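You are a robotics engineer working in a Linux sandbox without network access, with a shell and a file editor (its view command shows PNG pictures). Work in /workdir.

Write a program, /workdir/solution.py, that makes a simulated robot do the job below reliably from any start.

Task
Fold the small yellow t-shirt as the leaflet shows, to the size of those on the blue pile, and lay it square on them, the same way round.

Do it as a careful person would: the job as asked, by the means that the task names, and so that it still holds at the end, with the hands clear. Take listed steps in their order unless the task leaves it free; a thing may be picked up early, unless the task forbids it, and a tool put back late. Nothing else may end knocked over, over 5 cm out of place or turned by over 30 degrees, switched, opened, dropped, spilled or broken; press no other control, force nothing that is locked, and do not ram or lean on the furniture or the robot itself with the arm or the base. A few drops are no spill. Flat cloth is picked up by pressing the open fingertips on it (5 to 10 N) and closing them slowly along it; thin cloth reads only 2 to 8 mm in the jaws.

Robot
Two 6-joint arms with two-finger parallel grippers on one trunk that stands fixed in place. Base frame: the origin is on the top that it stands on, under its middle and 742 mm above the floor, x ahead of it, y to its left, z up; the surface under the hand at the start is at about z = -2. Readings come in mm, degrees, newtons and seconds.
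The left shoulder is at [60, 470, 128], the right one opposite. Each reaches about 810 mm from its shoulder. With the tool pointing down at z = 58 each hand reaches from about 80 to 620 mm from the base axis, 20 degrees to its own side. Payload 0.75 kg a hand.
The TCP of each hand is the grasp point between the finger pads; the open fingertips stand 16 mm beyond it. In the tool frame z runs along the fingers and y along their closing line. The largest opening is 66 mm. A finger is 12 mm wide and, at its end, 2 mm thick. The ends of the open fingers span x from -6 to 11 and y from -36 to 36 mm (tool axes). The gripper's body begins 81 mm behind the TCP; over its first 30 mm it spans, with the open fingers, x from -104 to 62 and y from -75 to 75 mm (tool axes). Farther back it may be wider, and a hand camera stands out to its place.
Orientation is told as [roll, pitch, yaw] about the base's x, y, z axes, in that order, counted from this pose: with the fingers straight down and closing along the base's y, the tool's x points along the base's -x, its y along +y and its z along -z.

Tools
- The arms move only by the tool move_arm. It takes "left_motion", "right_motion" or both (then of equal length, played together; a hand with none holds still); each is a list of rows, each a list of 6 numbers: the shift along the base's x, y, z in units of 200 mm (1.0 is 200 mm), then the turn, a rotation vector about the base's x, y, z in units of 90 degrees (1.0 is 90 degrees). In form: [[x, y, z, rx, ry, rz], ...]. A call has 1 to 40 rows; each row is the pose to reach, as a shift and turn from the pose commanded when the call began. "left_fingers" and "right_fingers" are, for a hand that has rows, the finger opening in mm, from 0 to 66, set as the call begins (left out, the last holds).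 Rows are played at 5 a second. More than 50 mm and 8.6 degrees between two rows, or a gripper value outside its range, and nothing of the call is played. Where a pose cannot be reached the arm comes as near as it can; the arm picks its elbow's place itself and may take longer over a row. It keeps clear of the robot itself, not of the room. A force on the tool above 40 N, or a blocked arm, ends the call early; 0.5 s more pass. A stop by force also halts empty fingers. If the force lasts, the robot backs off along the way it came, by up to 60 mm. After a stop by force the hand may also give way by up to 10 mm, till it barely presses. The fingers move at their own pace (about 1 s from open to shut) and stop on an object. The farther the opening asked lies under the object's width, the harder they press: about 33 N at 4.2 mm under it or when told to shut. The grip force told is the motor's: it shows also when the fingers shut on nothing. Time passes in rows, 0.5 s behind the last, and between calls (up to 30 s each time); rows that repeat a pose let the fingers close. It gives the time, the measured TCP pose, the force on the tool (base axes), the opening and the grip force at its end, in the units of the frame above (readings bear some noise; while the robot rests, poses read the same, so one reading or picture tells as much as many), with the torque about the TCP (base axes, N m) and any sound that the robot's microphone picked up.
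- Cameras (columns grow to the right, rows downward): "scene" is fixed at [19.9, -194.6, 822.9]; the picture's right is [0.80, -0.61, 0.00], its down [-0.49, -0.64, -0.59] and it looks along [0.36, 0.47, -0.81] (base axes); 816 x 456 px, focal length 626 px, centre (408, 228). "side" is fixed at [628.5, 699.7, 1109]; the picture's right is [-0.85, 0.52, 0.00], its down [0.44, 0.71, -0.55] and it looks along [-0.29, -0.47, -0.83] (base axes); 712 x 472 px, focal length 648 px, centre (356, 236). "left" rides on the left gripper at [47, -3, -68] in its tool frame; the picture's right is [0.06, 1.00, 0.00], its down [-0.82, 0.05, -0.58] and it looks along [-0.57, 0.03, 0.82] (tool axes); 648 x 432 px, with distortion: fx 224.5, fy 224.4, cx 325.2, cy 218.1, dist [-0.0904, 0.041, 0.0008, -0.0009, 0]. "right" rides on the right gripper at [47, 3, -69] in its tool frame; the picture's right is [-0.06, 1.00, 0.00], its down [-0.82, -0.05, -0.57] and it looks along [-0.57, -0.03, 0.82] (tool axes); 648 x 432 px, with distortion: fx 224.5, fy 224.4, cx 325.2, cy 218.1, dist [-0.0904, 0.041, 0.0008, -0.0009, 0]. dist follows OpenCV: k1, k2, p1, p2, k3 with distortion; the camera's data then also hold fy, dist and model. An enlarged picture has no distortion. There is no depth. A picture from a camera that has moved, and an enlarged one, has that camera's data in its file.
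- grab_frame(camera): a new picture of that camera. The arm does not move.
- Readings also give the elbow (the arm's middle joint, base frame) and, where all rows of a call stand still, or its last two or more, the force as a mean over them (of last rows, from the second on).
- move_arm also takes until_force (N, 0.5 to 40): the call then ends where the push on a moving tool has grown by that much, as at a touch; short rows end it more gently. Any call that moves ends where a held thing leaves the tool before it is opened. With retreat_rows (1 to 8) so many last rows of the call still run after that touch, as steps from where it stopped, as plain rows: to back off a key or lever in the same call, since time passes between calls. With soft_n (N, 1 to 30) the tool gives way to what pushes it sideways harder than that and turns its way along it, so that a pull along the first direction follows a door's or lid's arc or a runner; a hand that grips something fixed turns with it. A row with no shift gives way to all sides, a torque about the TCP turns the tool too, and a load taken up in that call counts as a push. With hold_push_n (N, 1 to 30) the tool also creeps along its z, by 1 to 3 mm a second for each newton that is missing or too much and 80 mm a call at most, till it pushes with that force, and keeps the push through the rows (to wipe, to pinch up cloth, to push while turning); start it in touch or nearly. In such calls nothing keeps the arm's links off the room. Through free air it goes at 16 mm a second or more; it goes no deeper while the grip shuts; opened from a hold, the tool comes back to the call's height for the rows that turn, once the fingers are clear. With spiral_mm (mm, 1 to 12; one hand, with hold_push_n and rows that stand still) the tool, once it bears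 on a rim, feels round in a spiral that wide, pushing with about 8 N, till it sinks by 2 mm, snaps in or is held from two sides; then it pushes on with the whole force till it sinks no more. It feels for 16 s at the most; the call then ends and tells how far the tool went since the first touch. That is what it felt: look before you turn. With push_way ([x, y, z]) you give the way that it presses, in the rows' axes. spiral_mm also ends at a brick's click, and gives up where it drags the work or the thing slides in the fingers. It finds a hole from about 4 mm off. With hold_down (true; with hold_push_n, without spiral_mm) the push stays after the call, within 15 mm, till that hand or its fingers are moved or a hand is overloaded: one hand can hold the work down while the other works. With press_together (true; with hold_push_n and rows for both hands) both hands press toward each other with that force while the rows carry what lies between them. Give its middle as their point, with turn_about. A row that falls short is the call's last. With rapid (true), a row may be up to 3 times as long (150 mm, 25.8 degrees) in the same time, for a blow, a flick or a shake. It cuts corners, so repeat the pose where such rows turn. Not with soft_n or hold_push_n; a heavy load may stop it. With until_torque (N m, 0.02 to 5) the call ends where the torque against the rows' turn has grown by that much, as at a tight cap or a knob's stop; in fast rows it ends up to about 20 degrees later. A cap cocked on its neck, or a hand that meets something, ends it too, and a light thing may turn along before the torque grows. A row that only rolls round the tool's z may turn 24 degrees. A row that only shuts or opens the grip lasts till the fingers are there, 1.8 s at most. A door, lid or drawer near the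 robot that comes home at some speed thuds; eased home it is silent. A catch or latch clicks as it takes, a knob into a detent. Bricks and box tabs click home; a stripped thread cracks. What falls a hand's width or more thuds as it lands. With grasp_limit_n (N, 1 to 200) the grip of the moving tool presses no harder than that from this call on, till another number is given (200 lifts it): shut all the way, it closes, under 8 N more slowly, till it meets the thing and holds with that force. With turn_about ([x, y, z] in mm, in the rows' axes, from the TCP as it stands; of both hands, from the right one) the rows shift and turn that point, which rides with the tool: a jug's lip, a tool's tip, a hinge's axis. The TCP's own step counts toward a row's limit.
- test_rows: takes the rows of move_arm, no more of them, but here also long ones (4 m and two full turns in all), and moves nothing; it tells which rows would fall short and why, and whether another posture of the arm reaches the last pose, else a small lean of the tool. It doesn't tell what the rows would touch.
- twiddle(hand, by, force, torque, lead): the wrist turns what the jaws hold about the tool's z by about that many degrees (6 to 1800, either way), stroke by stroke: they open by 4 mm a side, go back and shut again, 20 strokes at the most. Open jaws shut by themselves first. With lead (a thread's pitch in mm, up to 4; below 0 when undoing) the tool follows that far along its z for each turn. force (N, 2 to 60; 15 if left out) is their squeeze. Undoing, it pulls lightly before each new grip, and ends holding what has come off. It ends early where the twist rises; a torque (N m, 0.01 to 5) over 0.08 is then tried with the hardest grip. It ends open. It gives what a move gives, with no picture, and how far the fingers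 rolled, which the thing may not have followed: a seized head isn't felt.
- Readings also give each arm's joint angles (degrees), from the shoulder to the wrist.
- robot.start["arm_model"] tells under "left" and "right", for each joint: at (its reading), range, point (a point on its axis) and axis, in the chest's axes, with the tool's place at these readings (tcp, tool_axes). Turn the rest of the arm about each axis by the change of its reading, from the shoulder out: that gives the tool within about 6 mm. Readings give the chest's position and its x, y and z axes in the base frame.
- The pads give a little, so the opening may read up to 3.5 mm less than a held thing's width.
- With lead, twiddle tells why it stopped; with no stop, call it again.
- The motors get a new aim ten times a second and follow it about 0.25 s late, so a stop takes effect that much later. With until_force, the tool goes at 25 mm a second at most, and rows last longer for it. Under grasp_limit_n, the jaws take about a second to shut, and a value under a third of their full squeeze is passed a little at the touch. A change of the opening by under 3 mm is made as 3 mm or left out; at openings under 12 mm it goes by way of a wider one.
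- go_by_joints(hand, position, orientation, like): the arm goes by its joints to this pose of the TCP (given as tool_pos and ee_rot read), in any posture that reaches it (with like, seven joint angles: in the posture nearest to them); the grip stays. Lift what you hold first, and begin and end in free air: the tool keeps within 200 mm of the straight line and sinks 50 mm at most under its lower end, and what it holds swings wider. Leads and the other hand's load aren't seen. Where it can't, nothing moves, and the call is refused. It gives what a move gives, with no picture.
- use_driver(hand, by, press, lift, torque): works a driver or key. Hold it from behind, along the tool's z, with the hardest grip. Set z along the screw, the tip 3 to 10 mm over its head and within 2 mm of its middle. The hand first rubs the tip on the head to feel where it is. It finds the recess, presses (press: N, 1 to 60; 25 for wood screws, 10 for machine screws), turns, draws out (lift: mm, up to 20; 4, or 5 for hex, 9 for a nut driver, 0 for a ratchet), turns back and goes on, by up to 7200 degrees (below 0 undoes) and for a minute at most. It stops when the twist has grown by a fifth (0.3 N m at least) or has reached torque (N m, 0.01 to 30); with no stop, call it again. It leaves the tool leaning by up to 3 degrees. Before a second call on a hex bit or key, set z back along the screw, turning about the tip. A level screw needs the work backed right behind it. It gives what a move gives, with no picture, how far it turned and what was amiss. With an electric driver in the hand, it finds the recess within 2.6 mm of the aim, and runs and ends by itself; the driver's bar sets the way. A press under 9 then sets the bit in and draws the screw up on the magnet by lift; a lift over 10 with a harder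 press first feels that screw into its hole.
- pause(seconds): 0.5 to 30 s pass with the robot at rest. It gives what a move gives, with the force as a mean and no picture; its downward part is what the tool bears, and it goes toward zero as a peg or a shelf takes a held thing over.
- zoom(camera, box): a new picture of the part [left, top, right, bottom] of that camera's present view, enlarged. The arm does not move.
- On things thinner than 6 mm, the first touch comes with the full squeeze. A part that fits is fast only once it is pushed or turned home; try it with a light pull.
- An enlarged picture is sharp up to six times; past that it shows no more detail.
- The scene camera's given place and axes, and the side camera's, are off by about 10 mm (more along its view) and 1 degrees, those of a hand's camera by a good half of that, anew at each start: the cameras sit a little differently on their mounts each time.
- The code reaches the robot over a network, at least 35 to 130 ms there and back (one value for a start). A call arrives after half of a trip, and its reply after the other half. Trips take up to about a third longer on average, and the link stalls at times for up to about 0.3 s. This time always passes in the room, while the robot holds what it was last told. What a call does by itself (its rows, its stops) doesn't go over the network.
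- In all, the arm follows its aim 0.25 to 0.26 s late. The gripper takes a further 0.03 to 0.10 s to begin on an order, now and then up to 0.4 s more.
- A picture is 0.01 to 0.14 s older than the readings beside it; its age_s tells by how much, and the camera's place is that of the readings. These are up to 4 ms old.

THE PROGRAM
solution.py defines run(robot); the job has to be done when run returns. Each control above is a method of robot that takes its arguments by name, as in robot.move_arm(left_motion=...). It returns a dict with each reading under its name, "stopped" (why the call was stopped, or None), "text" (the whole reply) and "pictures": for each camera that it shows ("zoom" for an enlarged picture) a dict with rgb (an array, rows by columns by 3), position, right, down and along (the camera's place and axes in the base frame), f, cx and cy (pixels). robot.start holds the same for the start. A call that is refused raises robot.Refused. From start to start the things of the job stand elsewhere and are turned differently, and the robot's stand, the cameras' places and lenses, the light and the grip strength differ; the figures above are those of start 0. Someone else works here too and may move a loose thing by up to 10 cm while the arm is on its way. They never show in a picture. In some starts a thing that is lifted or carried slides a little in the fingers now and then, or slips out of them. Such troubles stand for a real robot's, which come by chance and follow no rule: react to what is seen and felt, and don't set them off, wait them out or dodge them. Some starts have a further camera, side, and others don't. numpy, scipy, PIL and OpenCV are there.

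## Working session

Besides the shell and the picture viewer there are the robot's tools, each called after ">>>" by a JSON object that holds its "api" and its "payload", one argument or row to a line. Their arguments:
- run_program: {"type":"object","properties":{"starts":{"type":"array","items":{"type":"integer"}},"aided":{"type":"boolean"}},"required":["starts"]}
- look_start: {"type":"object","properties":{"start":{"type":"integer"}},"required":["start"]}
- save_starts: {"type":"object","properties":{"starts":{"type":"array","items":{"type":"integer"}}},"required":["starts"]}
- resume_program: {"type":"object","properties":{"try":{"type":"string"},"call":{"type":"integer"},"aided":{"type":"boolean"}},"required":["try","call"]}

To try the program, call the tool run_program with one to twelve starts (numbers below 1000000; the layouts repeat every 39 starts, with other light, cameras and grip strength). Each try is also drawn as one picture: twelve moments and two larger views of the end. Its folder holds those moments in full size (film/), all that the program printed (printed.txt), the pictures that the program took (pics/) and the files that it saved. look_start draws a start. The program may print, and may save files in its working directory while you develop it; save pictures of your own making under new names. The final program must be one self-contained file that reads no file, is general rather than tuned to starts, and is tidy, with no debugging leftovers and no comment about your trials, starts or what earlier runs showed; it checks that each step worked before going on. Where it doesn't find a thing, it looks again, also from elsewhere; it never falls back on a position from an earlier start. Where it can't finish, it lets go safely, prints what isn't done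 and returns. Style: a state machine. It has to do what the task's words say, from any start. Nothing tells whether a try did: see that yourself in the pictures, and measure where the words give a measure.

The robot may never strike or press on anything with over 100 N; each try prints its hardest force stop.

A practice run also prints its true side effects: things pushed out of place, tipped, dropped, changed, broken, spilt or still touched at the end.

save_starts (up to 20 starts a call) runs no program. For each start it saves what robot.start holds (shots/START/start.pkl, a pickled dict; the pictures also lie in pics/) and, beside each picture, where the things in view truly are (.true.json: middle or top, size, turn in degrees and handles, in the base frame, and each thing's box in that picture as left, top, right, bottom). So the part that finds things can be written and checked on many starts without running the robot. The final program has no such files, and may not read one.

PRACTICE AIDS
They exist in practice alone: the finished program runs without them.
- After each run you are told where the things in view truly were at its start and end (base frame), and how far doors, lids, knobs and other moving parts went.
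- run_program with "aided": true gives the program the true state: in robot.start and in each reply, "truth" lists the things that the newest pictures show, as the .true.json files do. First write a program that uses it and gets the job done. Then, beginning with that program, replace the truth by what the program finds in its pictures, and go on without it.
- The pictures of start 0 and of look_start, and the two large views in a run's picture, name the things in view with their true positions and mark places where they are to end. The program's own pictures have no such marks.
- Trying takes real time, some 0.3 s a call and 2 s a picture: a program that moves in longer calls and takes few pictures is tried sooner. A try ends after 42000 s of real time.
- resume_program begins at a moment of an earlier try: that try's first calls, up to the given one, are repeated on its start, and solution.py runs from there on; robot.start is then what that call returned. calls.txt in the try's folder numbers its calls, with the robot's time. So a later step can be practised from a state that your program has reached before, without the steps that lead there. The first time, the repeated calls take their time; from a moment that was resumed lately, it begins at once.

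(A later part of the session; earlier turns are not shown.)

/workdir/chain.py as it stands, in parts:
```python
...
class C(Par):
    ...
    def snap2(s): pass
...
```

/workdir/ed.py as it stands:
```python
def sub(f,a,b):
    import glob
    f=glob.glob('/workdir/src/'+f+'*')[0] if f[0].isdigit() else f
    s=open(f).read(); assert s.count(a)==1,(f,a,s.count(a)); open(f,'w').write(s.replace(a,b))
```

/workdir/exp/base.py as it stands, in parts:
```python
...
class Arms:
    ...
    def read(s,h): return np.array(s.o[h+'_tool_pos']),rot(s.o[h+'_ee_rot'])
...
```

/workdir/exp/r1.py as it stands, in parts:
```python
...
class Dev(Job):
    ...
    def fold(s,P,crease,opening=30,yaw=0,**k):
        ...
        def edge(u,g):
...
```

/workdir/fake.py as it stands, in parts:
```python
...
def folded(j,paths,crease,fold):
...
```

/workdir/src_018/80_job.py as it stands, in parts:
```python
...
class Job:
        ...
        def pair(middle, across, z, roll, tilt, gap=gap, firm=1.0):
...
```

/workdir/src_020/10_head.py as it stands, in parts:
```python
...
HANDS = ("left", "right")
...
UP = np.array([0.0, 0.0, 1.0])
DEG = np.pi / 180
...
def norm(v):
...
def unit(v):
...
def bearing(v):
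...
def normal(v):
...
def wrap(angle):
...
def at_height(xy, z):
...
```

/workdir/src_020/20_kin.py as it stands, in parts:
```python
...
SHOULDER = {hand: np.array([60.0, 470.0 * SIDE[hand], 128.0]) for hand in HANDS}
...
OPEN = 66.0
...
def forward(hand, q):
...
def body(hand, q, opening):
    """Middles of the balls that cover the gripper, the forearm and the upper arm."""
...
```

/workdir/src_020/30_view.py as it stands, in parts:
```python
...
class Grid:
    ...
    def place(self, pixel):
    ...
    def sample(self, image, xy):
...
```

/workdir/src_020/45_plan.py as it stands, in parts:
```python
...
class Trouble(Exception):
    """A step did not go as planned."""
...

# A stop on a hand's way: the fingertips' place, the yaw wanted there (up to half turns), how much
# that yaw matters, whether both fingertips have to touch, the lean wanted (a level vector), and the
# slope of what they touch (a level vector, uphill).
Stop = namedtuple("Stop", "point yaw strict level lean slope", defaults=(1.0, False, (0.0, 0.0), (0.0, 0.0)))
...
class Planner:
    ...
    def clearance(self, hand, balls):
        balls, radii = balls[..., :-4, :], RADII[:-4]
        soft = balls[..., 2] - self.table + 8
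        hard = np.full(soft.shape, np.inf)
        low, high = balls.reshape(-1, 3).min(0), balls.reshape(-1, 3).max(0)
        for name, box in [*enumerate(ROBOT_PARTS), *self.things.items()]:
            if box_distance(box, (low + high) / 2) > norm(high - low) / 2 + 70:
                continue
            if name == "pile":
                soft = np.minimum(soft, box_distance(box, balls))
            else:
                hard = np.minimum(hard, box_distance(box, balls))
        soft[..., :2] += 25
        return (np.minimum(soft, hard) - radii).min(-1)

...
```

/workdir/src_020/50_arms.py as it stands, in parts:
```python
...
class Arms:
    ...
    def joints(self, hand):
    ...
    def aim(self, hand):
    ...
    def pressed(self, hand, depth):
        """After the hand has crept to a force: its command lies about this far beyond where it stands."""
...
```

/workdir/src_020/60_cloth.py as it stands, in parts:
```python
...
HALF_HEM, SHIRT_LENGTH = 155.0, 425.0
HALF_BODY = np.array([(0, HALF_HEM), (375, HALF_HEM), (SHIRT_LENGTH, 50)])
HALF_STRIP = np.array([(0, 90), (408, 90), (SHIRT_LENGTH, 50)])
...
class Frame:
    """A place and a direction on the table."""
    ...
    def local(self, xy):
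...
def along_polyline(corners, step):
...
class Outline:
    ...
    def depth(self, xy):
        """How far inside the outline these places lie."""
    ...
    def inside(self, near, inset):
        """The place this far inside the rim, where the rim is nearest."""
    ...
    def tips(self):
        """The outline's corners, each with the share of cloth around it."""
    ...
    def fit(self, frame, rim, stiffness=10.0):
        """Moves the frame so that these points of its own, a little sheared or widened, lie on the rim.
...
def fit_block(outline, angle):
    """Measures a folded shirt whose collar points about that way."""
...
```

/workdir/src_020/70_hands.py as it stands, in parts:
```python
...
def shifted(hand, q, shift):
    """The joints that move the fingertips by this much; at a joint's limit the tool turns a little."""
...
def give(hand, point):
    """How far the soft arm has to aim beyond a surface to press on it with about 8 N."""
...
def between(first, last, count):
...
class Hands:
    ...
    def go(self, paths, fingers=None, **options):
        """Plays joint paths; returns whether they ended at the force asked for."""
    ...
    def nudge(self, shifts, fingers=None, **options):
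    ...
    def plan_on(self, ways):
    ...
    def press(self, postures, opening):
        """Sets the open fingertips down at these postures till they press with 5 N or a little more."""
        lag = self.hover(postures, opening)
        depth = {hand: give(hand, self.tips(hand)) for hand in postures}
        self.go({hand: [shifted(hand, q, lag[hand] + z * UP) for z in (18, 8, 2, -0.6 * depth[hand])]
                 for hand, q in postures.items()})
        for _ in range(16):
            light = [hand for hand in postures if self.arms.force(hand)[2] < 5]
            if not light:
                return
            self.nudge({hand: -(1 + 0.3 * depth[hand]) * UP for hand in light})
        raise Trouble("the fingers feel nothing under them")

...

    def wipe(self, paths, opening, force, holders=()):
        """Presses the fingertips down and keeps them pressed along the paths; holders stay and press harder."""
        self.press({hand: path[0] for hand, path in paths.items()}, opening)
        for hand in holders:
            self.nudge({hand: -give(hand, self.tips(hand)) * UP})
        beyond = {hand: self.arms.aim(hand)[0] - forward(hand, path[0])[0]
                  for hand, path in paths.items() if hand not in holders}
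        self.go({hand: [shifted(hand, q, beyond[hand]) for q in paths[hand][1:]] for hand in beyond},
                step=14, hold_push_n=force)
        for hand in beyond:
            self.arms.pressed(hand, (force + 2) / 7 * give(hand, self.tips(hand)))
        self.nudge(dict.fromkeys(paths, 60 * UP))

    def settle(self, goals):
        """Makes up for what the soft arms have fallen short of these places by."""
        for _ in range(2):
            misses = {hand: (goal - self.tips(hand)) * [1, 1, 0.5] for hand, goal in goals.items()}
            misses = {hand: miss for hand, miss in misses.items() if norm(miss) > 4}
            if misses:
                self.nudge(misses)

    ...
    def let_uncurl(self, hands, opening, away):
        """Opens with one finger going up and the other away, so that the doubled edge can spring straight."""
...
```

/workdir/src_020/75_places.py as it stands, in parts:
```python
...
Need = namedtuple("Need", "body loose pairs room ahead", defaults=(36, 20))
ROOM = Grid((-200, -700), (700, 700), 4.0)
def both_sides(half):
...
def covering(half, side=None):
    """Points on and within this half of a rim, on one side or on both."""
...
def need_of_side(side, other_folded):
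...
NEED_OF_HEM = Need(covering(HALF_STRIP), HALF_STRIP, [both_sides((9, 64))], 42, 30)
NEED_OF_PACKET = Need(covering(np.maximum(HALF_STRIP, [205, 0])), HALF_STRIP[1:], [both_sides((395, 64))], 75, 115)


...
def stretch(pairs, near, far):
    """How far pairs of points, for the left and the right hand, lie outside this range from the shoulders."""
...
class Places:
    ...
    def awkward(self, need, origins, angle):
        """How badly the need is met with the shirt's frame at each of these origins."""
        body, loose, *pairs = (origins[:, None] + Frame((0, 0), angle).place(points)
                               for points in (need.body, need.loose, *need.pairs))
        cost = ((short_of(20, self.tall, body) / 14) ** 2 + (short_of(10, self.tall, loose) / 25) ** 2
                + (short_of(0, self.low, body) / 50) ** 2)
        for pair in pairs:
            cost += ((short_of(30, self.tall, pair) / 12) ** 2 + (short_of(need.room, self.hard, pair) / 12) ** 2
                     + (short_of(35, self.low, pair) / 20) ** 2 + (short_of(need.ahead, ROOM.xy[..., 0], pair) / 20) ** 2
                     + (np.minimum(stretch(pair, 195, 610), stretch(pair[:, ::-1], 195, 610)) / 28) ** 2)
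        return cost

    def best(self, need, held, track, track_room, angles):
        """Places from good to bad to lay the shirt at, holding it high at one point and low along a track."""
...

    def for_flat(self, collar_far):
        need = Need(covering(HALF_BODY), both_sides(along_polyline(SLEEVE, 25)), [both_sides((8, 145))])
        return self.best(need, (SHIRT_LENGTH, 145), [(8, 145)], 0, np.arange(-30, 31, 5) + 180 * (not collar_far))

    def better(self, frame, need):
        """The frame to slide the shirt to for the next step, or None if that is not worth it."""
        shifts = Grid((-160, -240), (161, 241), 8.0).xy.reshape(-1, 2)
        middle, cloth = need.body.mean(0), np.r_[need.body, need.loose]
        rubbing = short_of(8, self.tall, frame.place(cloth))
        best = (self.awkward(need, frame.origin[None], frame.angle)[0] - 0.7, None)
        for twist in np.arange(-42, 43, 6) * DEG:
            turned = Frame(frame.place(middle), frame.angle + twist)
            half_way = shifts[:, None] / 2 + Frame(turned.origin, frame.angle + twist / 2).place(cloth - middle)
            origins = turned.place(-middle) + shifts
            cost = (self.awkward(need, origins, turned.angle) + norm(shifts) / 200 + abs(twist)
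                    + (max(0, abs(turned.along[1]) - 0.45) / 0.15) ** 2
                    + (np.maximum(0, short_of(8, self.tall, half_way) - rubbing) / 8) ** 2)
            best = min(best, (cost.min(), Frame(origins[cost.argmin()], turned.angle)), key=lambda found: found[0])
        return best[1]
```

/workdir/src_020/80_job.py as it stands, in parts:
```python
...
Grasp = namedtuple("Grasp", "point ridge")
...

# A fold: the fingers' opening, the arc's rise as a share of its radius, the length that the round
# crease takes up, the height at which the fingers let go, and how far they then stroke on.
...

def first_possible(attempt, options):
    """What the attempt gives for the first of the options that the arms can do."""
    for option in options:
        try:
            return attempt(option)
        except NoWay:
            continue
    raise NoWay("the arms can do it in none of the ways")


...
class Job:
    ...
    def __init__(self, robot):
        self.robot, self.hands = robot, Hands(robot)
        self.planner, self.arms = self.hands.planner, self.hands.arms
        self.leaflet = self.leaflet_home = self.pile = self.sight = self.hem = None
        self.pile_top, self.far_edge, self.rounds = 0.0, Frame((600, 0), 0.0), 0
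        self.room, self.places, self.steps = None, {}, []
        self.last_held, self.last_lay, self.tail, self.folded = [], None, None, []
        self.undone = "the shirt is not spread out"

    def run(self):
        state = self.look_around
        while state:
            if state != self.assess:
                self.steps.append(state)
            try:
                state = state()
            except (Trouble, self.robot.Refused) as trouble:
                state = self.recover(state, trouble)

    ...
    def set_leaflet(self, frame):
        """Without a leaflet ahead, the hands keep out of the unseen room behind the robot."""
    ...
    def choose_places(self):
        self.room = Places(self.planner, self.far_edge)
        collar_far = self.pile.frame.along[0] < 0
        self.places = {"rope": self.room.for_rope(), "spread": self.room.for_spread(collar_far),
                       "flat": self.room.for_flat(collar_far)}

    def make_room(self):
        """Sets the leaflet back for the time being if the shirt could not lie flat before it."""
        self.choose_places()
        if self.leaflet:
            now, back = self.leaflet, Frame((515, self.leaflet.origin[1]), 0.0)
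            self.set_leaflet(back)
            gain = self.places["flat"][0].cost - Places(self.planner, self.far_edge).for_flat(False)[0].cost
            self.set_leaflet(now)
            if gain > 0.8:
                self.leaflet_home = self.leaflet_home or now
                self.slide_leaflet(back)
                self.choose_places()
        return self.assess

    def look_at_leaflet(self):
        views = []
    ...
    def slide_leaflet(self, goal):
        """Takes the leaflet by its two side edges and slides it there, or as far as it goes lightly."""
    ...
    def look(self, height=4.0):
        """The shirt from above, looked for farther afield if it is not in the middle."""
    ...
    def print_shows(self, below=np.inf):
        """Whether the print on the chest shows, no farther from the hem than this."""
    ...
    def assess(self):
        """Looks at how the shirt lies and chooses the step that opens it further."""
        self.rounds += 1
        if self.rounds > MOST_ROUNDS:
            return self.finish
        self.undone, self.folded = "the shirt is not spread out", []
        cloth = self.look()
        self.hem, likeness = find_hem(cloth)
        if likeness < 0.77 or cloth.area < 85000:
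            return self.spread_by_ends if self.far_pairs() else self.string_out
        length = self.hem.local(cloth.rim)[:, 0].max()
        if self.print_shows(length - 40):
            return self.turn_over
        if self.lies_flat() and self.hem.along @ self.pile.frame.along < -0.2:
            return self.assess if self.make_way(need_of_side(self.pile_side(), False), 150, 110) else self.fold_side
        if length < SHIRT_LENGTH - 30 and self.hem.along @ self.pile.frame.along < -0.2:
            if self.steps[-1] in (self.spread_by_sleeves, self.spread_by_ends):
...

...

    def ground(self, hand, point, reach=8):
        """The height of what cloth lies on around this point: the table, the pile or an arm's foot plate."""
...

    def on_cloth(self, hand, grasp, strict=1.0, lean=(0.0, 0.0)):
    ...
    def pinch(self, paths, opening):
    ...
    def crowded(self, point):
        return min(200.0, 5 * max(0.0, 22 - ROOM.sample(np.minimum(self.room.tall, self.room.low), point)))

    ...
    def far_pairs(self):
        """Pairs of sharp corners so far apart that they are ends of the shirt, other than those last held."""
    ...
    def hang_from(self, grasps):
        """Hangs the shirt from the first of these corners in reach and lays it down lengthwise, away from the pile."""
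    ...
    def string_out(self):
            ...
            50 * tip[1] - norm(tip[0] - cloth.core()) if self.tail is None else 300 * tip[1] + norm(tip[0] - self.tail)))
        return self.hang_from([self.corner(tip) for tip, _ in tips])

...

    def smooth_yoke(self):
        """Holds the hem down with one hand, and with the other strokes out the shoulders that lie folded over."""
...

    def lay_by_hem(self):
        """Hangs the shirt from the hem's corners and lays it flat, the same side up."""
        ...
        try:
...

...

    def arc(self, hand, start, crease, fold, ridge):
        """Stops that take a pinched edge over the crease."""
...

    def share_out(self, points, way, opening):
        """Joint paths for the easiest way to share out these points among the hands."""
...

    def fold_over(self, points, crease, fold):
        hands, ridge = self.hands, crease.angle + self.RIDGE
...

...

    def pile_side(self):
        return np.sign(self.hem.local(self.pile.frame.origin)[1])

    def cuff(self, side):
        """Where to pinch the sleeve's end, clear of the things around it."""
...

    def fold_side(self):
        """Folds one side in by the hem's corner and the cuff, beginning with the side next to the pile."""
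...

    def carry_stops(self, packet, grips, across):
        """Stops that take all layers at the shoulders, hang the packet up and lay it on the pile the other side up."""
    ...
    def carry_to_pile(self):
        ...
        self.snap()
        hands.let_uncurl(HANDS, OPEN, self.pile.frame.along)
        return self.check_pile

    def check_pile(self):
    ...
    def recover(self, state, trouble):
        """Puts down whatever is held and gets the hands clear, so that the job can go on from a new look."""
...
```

View /workdir/v/a.png

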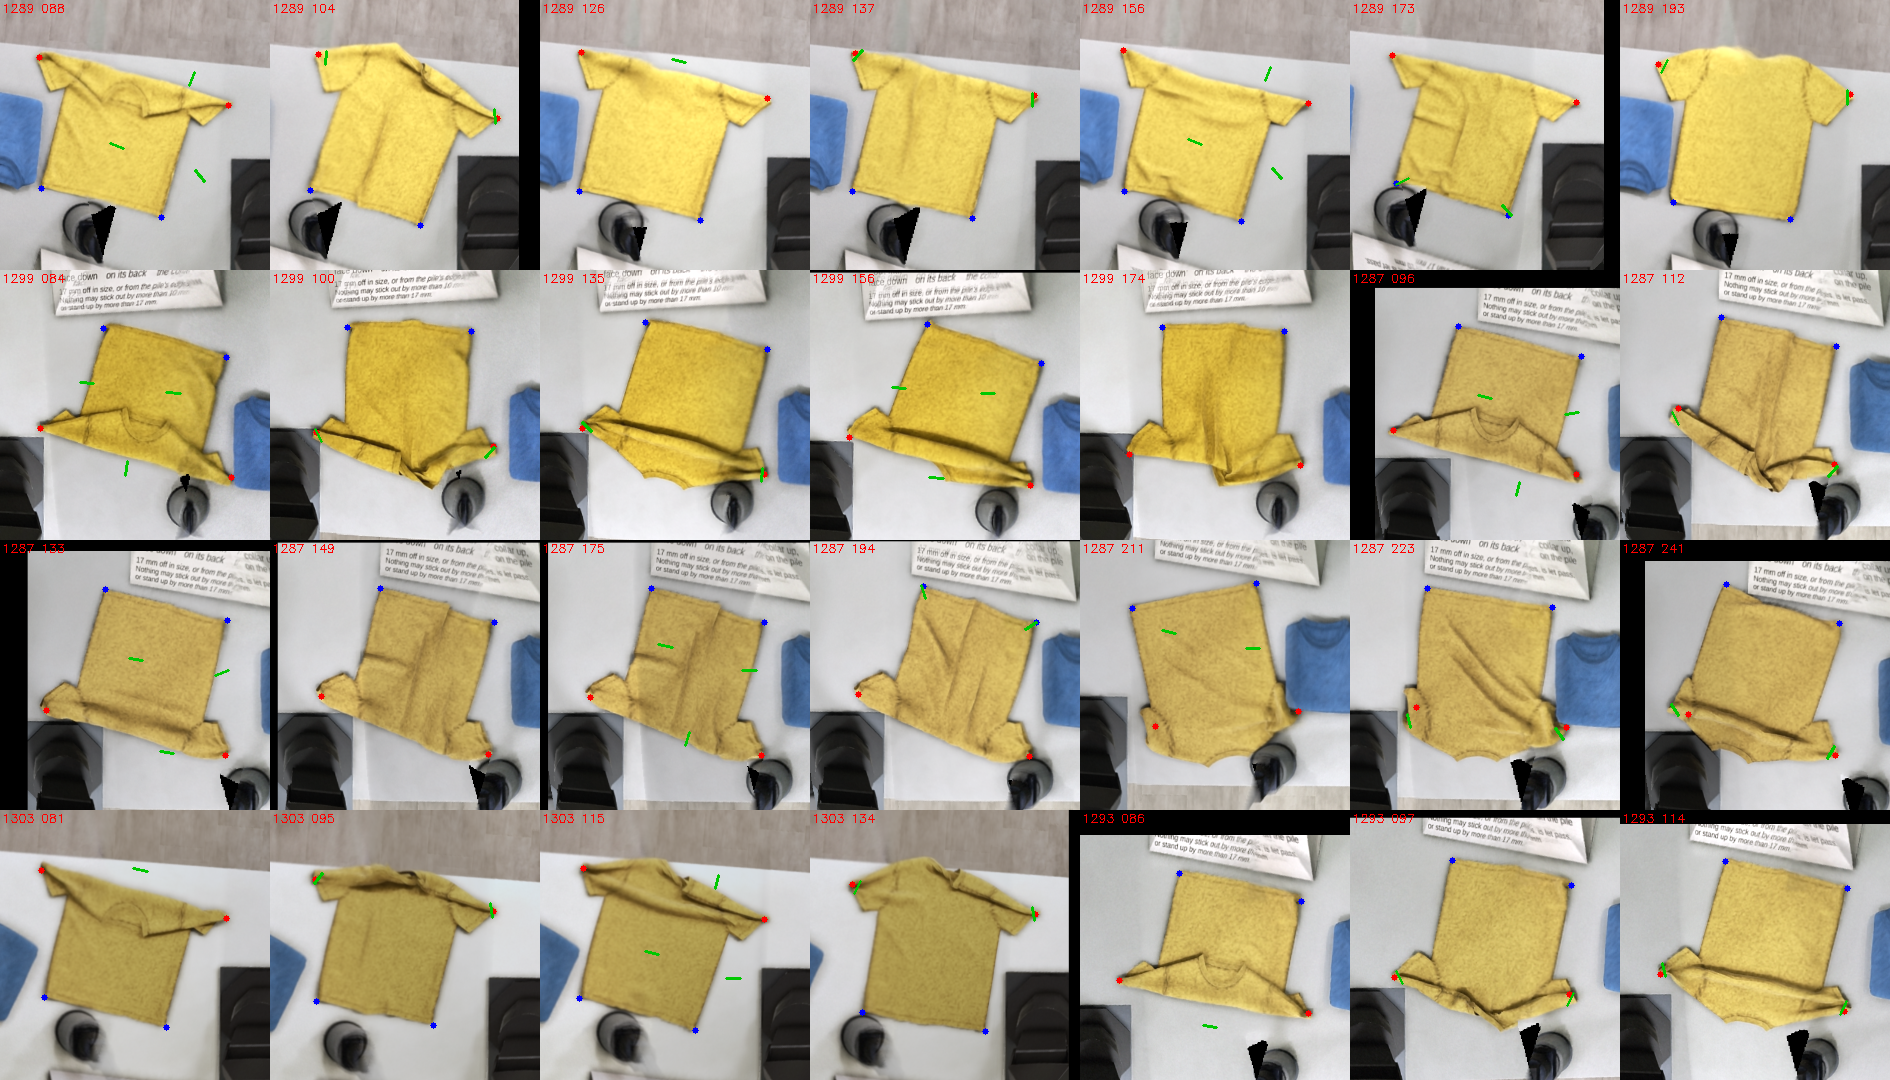

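```bash
cd /workdir && python3 - <<'E'
from ed import sub
import re
def cut(f,a,b,new):
    import glob
    f=glob.glob('/workdir/src/'+f+'*')[0]; s=open(f).read(); i=s.index(a); j=s.index(b,i); open(f,'w').write(s[:i]+new+s[j:])
open('ed.py','a').write('''
def cut(f,a,b,new):
    import glob
    f=glob.glob('/workdir/src/'+f+'*')[0] if f[0].isdigit() else f
    s=open(f).read(); assert s.count(a)==1,(f,a,s.count(a)); i=s.index(a); j=s.index(b,i); open(f,'w').write(s[:i]+new+s[j:])
''')
sub('45','''        hard = np.full(soft.shape, np.inf)
''','''        hard = norm(balls - SHOULDER[hand]) - OFF_SHOULDER
''')
sub('45','''
# A stop on a hand's way''','''OFF_SHOULDER = np.array([135] * 2 + [110] * 4 + [97] * 8 + [0] * 5)

# A stop on a hand's way''')
sub('70','''for z in (18, 8, 2, -0.6 * depth[hand])]''','''for z in (18, 9, 4, 5 - depth[hand])]''')
sub('70','''-(1 + 0.3 * depth[hand]) * UP''','''-0.4 * depth[hand] * UP''')
cut('70','    def wipe(','    def settle','''    def drag(self, paths, opening):
        """Presses the fingertips on the cloth and keeps them pressed along the paths."""
        self.press({hand: path[0] for hand, path in paths.items()}, opening)
        beyond = {hand: self.arms.aim(hand)[0] - forward(hand, path[0])[0] for hand, path in paths.items()}
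        self.go({hand: [shifted(hand, q, beyond[hand]) for q in path[1:]] for hand, path in paths.items()},
                step=14, hold_push_n=2)
        for hand in paths:
            self.arms.pressed(hand, 0.6 * give(hand, self.tips(hand)))
        self.nudge(dict.fromkeys(paths, 70 * UP))

''')
sub('75','stretch(pair, 195, 610), stretch(pair[:, ::-1], 195, 610)','stretch(pair, 240, 610), stretch(pair[:, ::-1], 240, 610)')
sub('75','''42, 30)
NEED_OF_PACKET = Need(covering(np.maximum(HALF_STRIP, [205, 0])), HALF_STRIP[1:], [both_sides((395, 64))], 75, 115)''','''42, 30)
NEED_OF_PACKET = Need(covering(np.maximum(HALF_STRIP, [205, 0])), HALF_STRIP[1:], [both_sides((400, 64))], 70, 105)''')
cut('75','    def for_flat','    def better','''    def for_flat(self, collar_far, pile_left):
        need = need_of_side(1 if collar_far == pile_left else -1, False)
        return self.best(need._replace(pairs=[*need.pairs, both_sides((8, 145))]), (SHIRT_LENGTH, 145), [(8, 145)], 0,
                         np.arange(-30, 31, 5) + 180 * (not collar_far))

''')
sub('75','''    def better(self, frame, need):
        """The frame to slide the shirt to for the next step, or None if that is not worth it."""''','''    def better(self, frame, need, worth):
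        """The frame to draw the shirt to for the next step, or None if that gains less than it is worth."""''')
sub('75','[0] - 0.7, None)','[0] - worth, None)')
sub('75','np.arange(-42, 43, 6) * DEG','np.arange(-30, 31, 5) * DEG')
sub('75','''                    + (max(0, abs(turned.along[1])''','''                    + (np.maximum(0, abs(twist) - norm(shifts) / 300) / 0.08) ** 2
                    + (max(0, abs(turned.along[1])''')
sub('80','self.room.for_flat(collar_far)}','self.room.for_flat(collar_far, self.pile.frame.origin[1] > 0)}')
cut('80','''            now, back = self.leaflet''','''        return self.assess

    def look_at_leaflet''','''            now, back, cost = self.leaflet, Frame((515, self.leaflet.origin[1]), 0.0), self.places["flat"][0].cost
            self.set_leaflet(back)
            self.choose_places()
            self.set_leaflet(now)
            if cost - self.places["flat"][0].cost > 0.8:
                self.leaflet_home = self.leaflet_home or now
                self.slide_leaflet(back)
            self.choose_places()
''')
cut('80','''        if likeness < 0.77 or cloth.area''','    def ground','''        if self.failures > 1:
            return self.string_out
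        if likeness < 0.77 or cloth.area < 85000:
            return self.spread_by_ends if self.far_pairs() else self.string_out
        right_way_round = self.hem.along @ self.pile.frame.along < 0
        if self.print_shows(self.hem.local(cloth.rim)[:, 0].max() - 40) == right_way_round:
            return self.turn_over
        if right_way_round and self.lies_flat():
            return self.assess if self.make_way(need_of_side(self.pile_side(), False), 4.0) else self.fold_side
        return self.spread_by_sleeves if self.steps[-2:] == [self.lay_by_hem] * 2 else self.lay_by_hem

    def lies_flat(self):
        """Whether the shoulders lie where they should, as far as they are on the table."""
        shoulders = self.hem.place(both_sides(along_polyline(HALF_BODY[1:], 15)))
        over_edge = np.maximum(0, self.far_edge.local(shoulders)[:, 0])
        return (self.sight.cloth.depth(shoulders) + over_edge).min() > -25

''')
cut('80','    def smooth_yoke','    def lay_by_hem','')
sub('80','''        return min(200.0, 5 * max(0.0, 22 - ROOM.sample(np.minimum(self.room.tall, self.room.low), point)))''','''        room = min(ROOM.sample(np.minimum(self.room.tall, self.room.low), point),
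                   *(norm(point - SHOULDER[hand][:2]) - 170 for hand in HANDS))
        return min(200.0, 5 * max(0.0, 22 - room))''')
sub('80','''        return self.hang_from([self.corner(tip) for tip, _ in tips])''','''        return self.hang_from([self.corner(tip) for tip, _ in tips[max(0, self.failures - 2):] + tips])''')
sub('80','''                state = state()
''','''                following = state()
                state, self.failures = following, self.failures * (state == self.assess)
''')
sub('80','''                state = self.recover(state, trouble)''','''                state, self.failures = self.recover(state, trouble), self.failures + 1''')
sub('80','self.room, self.places, self.steps = None, {}, []','self.room, self.places, self.steps, self.failures = None, {}, [], 0')
cut('80','''# A fold: the fingers' opening''','''

def first_possible''','''# A fold: the fingers' opening, the arc's rise as a share of its radius, and the height and the opening
# at which the fingers let go.
Fold = namedtuple("Fold", "opening rise height release")
''')
cut('80','    def arc(','    def share_out','''    def arc(self, hand, start, end, fold, ridge):
        """Stops that take a pinched edge over from start to end."""
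        half, level = (end - start) / 2, self.hands.level[hand]
        return [Stop(at_height(start + half * (1 - np.cos(angle)),
                               level + fold.height * angle / np.pi + (35 + fold.rise * norm(half)) * np.sin(angle)),
                     ridge, 1.0, False, (0.6 * np.cos(angle) - 0.3) * unit(half)) for angle in between(0, np.pi, 8)]

''')
cut('80','    def fold_over(','    def pile_side','''    def plan_fold(self, moves, way, fold):
        ridge = bearing(normal(way))
        paths = self.share_out(moves, lambda hand, move: [
            self.on_cloth(hand, Grasp(move[0], ridge), 3.0), *self.arc(hand, *move, fold, ridge)], fold.opening)
        return paths, {hand: end for hand, (_, end) in zip(paths, moves)}

    def fold_over(self, options, way, fold):
        """Folds the cloth that way by the first of these sets of moves, from where to where, that is in reach."""
        hands = self.hands
        paths, ends = first_possible(lambda moves: self.plan_fold(moves, way, fold), options)
        self.pinch(paths, fold.opening)
        arcs = {hand: self.arc(hand, hands.tips(hand)[:2], end, fold, hands.ridge(hand)) for hand, end in ends.items()}
        hands.go(hands.plan_on(arcs), step=35)
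        hands.settle({hand: stops[-1].point for hand, stops in arcs.items()})
        self.snap2()
        hands.let_uncurl(paths, fold.release, way)

    def draw(self, now, goal, low, high):
        """Draws what lies between these corners of a frame to the goal, pressed at two places of its leading edge."""
        middle = (low + high) / 2
        way = unit(now.local(goal.place(middle)) - middle)
        rim = along_polyline([low, (high[0], low[1]), high, (low[0], high[1]), low], 4)
        ahead, aside = (rim - middle) @ way, (rim - middle) @ normal(way)
        frames = [Frame(x[:2], x[2]) for x in np.linspace(
            [*now.place(middle), now.angle], [*goal.place(middle), now.angle + wrap(goal.angle - now.angle)], 4)]

        def plan(back):
            spots = [rim[np.argmax(ahead - 4 * abs(aside - side * max(64, 0.76 * aside.max())))] - middle - back * way
                     for side in (1, -1)]
            return self.share_out(spots, lambda hand, spot: [
                self.on_cloth(hand, Grasp(frame.place(spot + k * np.sign(spot @ normal(way)) * normal(way)),
                                          frame.angle + bearing(way)), 0.2) for k, frame in enumerate(frames)], 36)

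        self.hands.drag(first_possible(plan, (0, 35)), 36)

    def make_way(self, need, worth=0.7):
        """Draws the shirt to where the next step has more room, if there is such a place."""
        goal = self.room.better(self.hem, need, worth)
        if goal is None:
            return False
        try:
            self.draw(self.hem, goal, need.body.min(0) + (25, 28), need.body.max(0) - (50, 28))
        except NoWay:
            return False
        self.hem = goal
        return True

''')
cut('80','    def fold_side(','    def carry_stops','''    def side_move(self, point, side):
        """From a place on the side or its sleeve to its mirror image, a little outward to keep the edge taut."""
        u, v = self.hem.local(point)
        along, slack = self.CUFF_END if u > 200 else self.CORNER_END
        return point, self.hem.place((u + along, side * (self.pile.width + slack) - v))

    def fold_side(self):
        """Folds one side in by the hem's corner and the cuff, beginning with the side next to the pile."""
        self.undone = "the sides are not folded in"
        cloth, hem = self.sight.cloth, self.hem
        side = -self.folded[0] if self.folded else self.pile_side()
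        corner = self.side_move(cloth.inside(hem.place((self.CORNER_U, side * HALF_HEM)), 8), side)
        sleeve = np.linspace(self.cuff(side), hem.place((335, side * 150)), 4)[self.FIRST:]
        self.fold_over([[self.side_move(point, side), corner] for point in sleeve], -side * hem.across, self.SIDE_FOLD)
        self.folded.append(side)
        return self.check_side

    def find_folded(self):
        """Finds the shirt's frame anew from its creases and its straight edges."""
        cloth = self.look(7)
        rim = [along_polyline([(0, -60), (0, 60)], 12)]
        for side in (1, -1):
            v, end = (self.pile.width / 2, 380) if side in self.folded else (HALF_HEM + 3, 220)
            rim.append(along_polyline([(20, side * v), (end, side * v)], 12))
        self.hem, depths = cloth.fit(self.hem, np.concatenate(rim), 1.0)
        if np.median(abs(depths)) > 8:
            raise Trouble("the side did not fold straight")
        return cloth

    def check_side(self):
        u, v = self.hem.local(self.find_folded().rim).T
        if (self.folded[-1] * v).max() > self.pile.width / 2 + 22 and self.steps[-4:].count(self.tuck_in) < 2:
            return self.tuck_in
        if self.make_way(NEED_OF_HEM if len(self.folded) == 2 else need_of_side(-self.folded[0], True)):
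            self.find_folded()
        return self.fold_hem if len(self.folded) == 2 else self.fold_side

    def tuck_in(self):
        """Lays in what still sticks out on the side just folded."""
        cloth, side = self.sight.cloth, self.folded[-1]
        point = cloth.inside(cloth.rim[np.argmax(side * self.hem.local(cloth.rim)[:, 1])], 8)
        u = self.hem.local(point)[0]
        end = self.hem.place((325, -35 * side) if u > 270 else (u, 35 * side))
        self.fold_over([[(point, end)]], -side * self.hem.across, self.SIDE_FOLD)
        return self.check_side

    def fold_hem(self):
        self.undone = "the hem is not folded up"
        cloth, hem, moves = self.sight.cloth, self.hem, []
        self.strip = fit_block(cloth, self.hem.angle)
        u, v = hem.local(cloth.rim).T
        at_hem, at_collar = v[u < 25], v[abs(u - u.max() + 60) < 10]
        half = np.clip(np.ptp(at_hem) / 2 - 16, 58, 68)
        for side in (1, -1):
            start = cloth.inside(hem.place((0, (at_hem.min() + at_hem.max()) / 2 + side * half)), 9)
            moves.append((start, hem.place((u.max() - self.HEM_SHORT - hem.local(start)[0],
                                            (at_collar.min() + at_collar.max()) / 2 + side * (half + 4)))))
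        self.fold_over([moves], hem.along, self.HEM_FOLD)
        self.make_way(NEED_OF_PACKET)
        return self.carry_to_pile

''')
sub('80','''        hands.let_uncurl(HANDS, OPEN, self.pile.frame.along)
        return self.check_pile
''','''        if self.STROKE:
            self.stroke_out(True)
        else:
            hands.let_uncurl(HANDS, OPEN, self.pile.frame.along)
        return self.check_pile

    def stroke_out(self, holding):
        """Opens so that the upper fingers sink behind the curled edge, and strokes it out flat."""
        hands, along, paths = self.hands, self.pile.frame.along, {}
        hands.holding = set()
        hands.nudge(dict.fromkeys(HANDS, 0), 44)
        for hand in HANDS:
            rise = self.pile_top + 6 + 22 * abs(self.arms.aim(hand)[1][2, 1]) - hands.tips(hand)[2]
            paths[hand] = [shifted(hand, self.arms.joints(hand), at_height(on * along, z))
                           for on, z in ((10, 0), (30, rise / 2), (60, rise), (85, rise), (100, 50))]
        hands.go(paths, step=15)
''')
E
grep -n "hem.local(self.find_folded" src/80_job.py
```

```text
546:        u, v = self.hem.local(self.find_folded().rim).T
```

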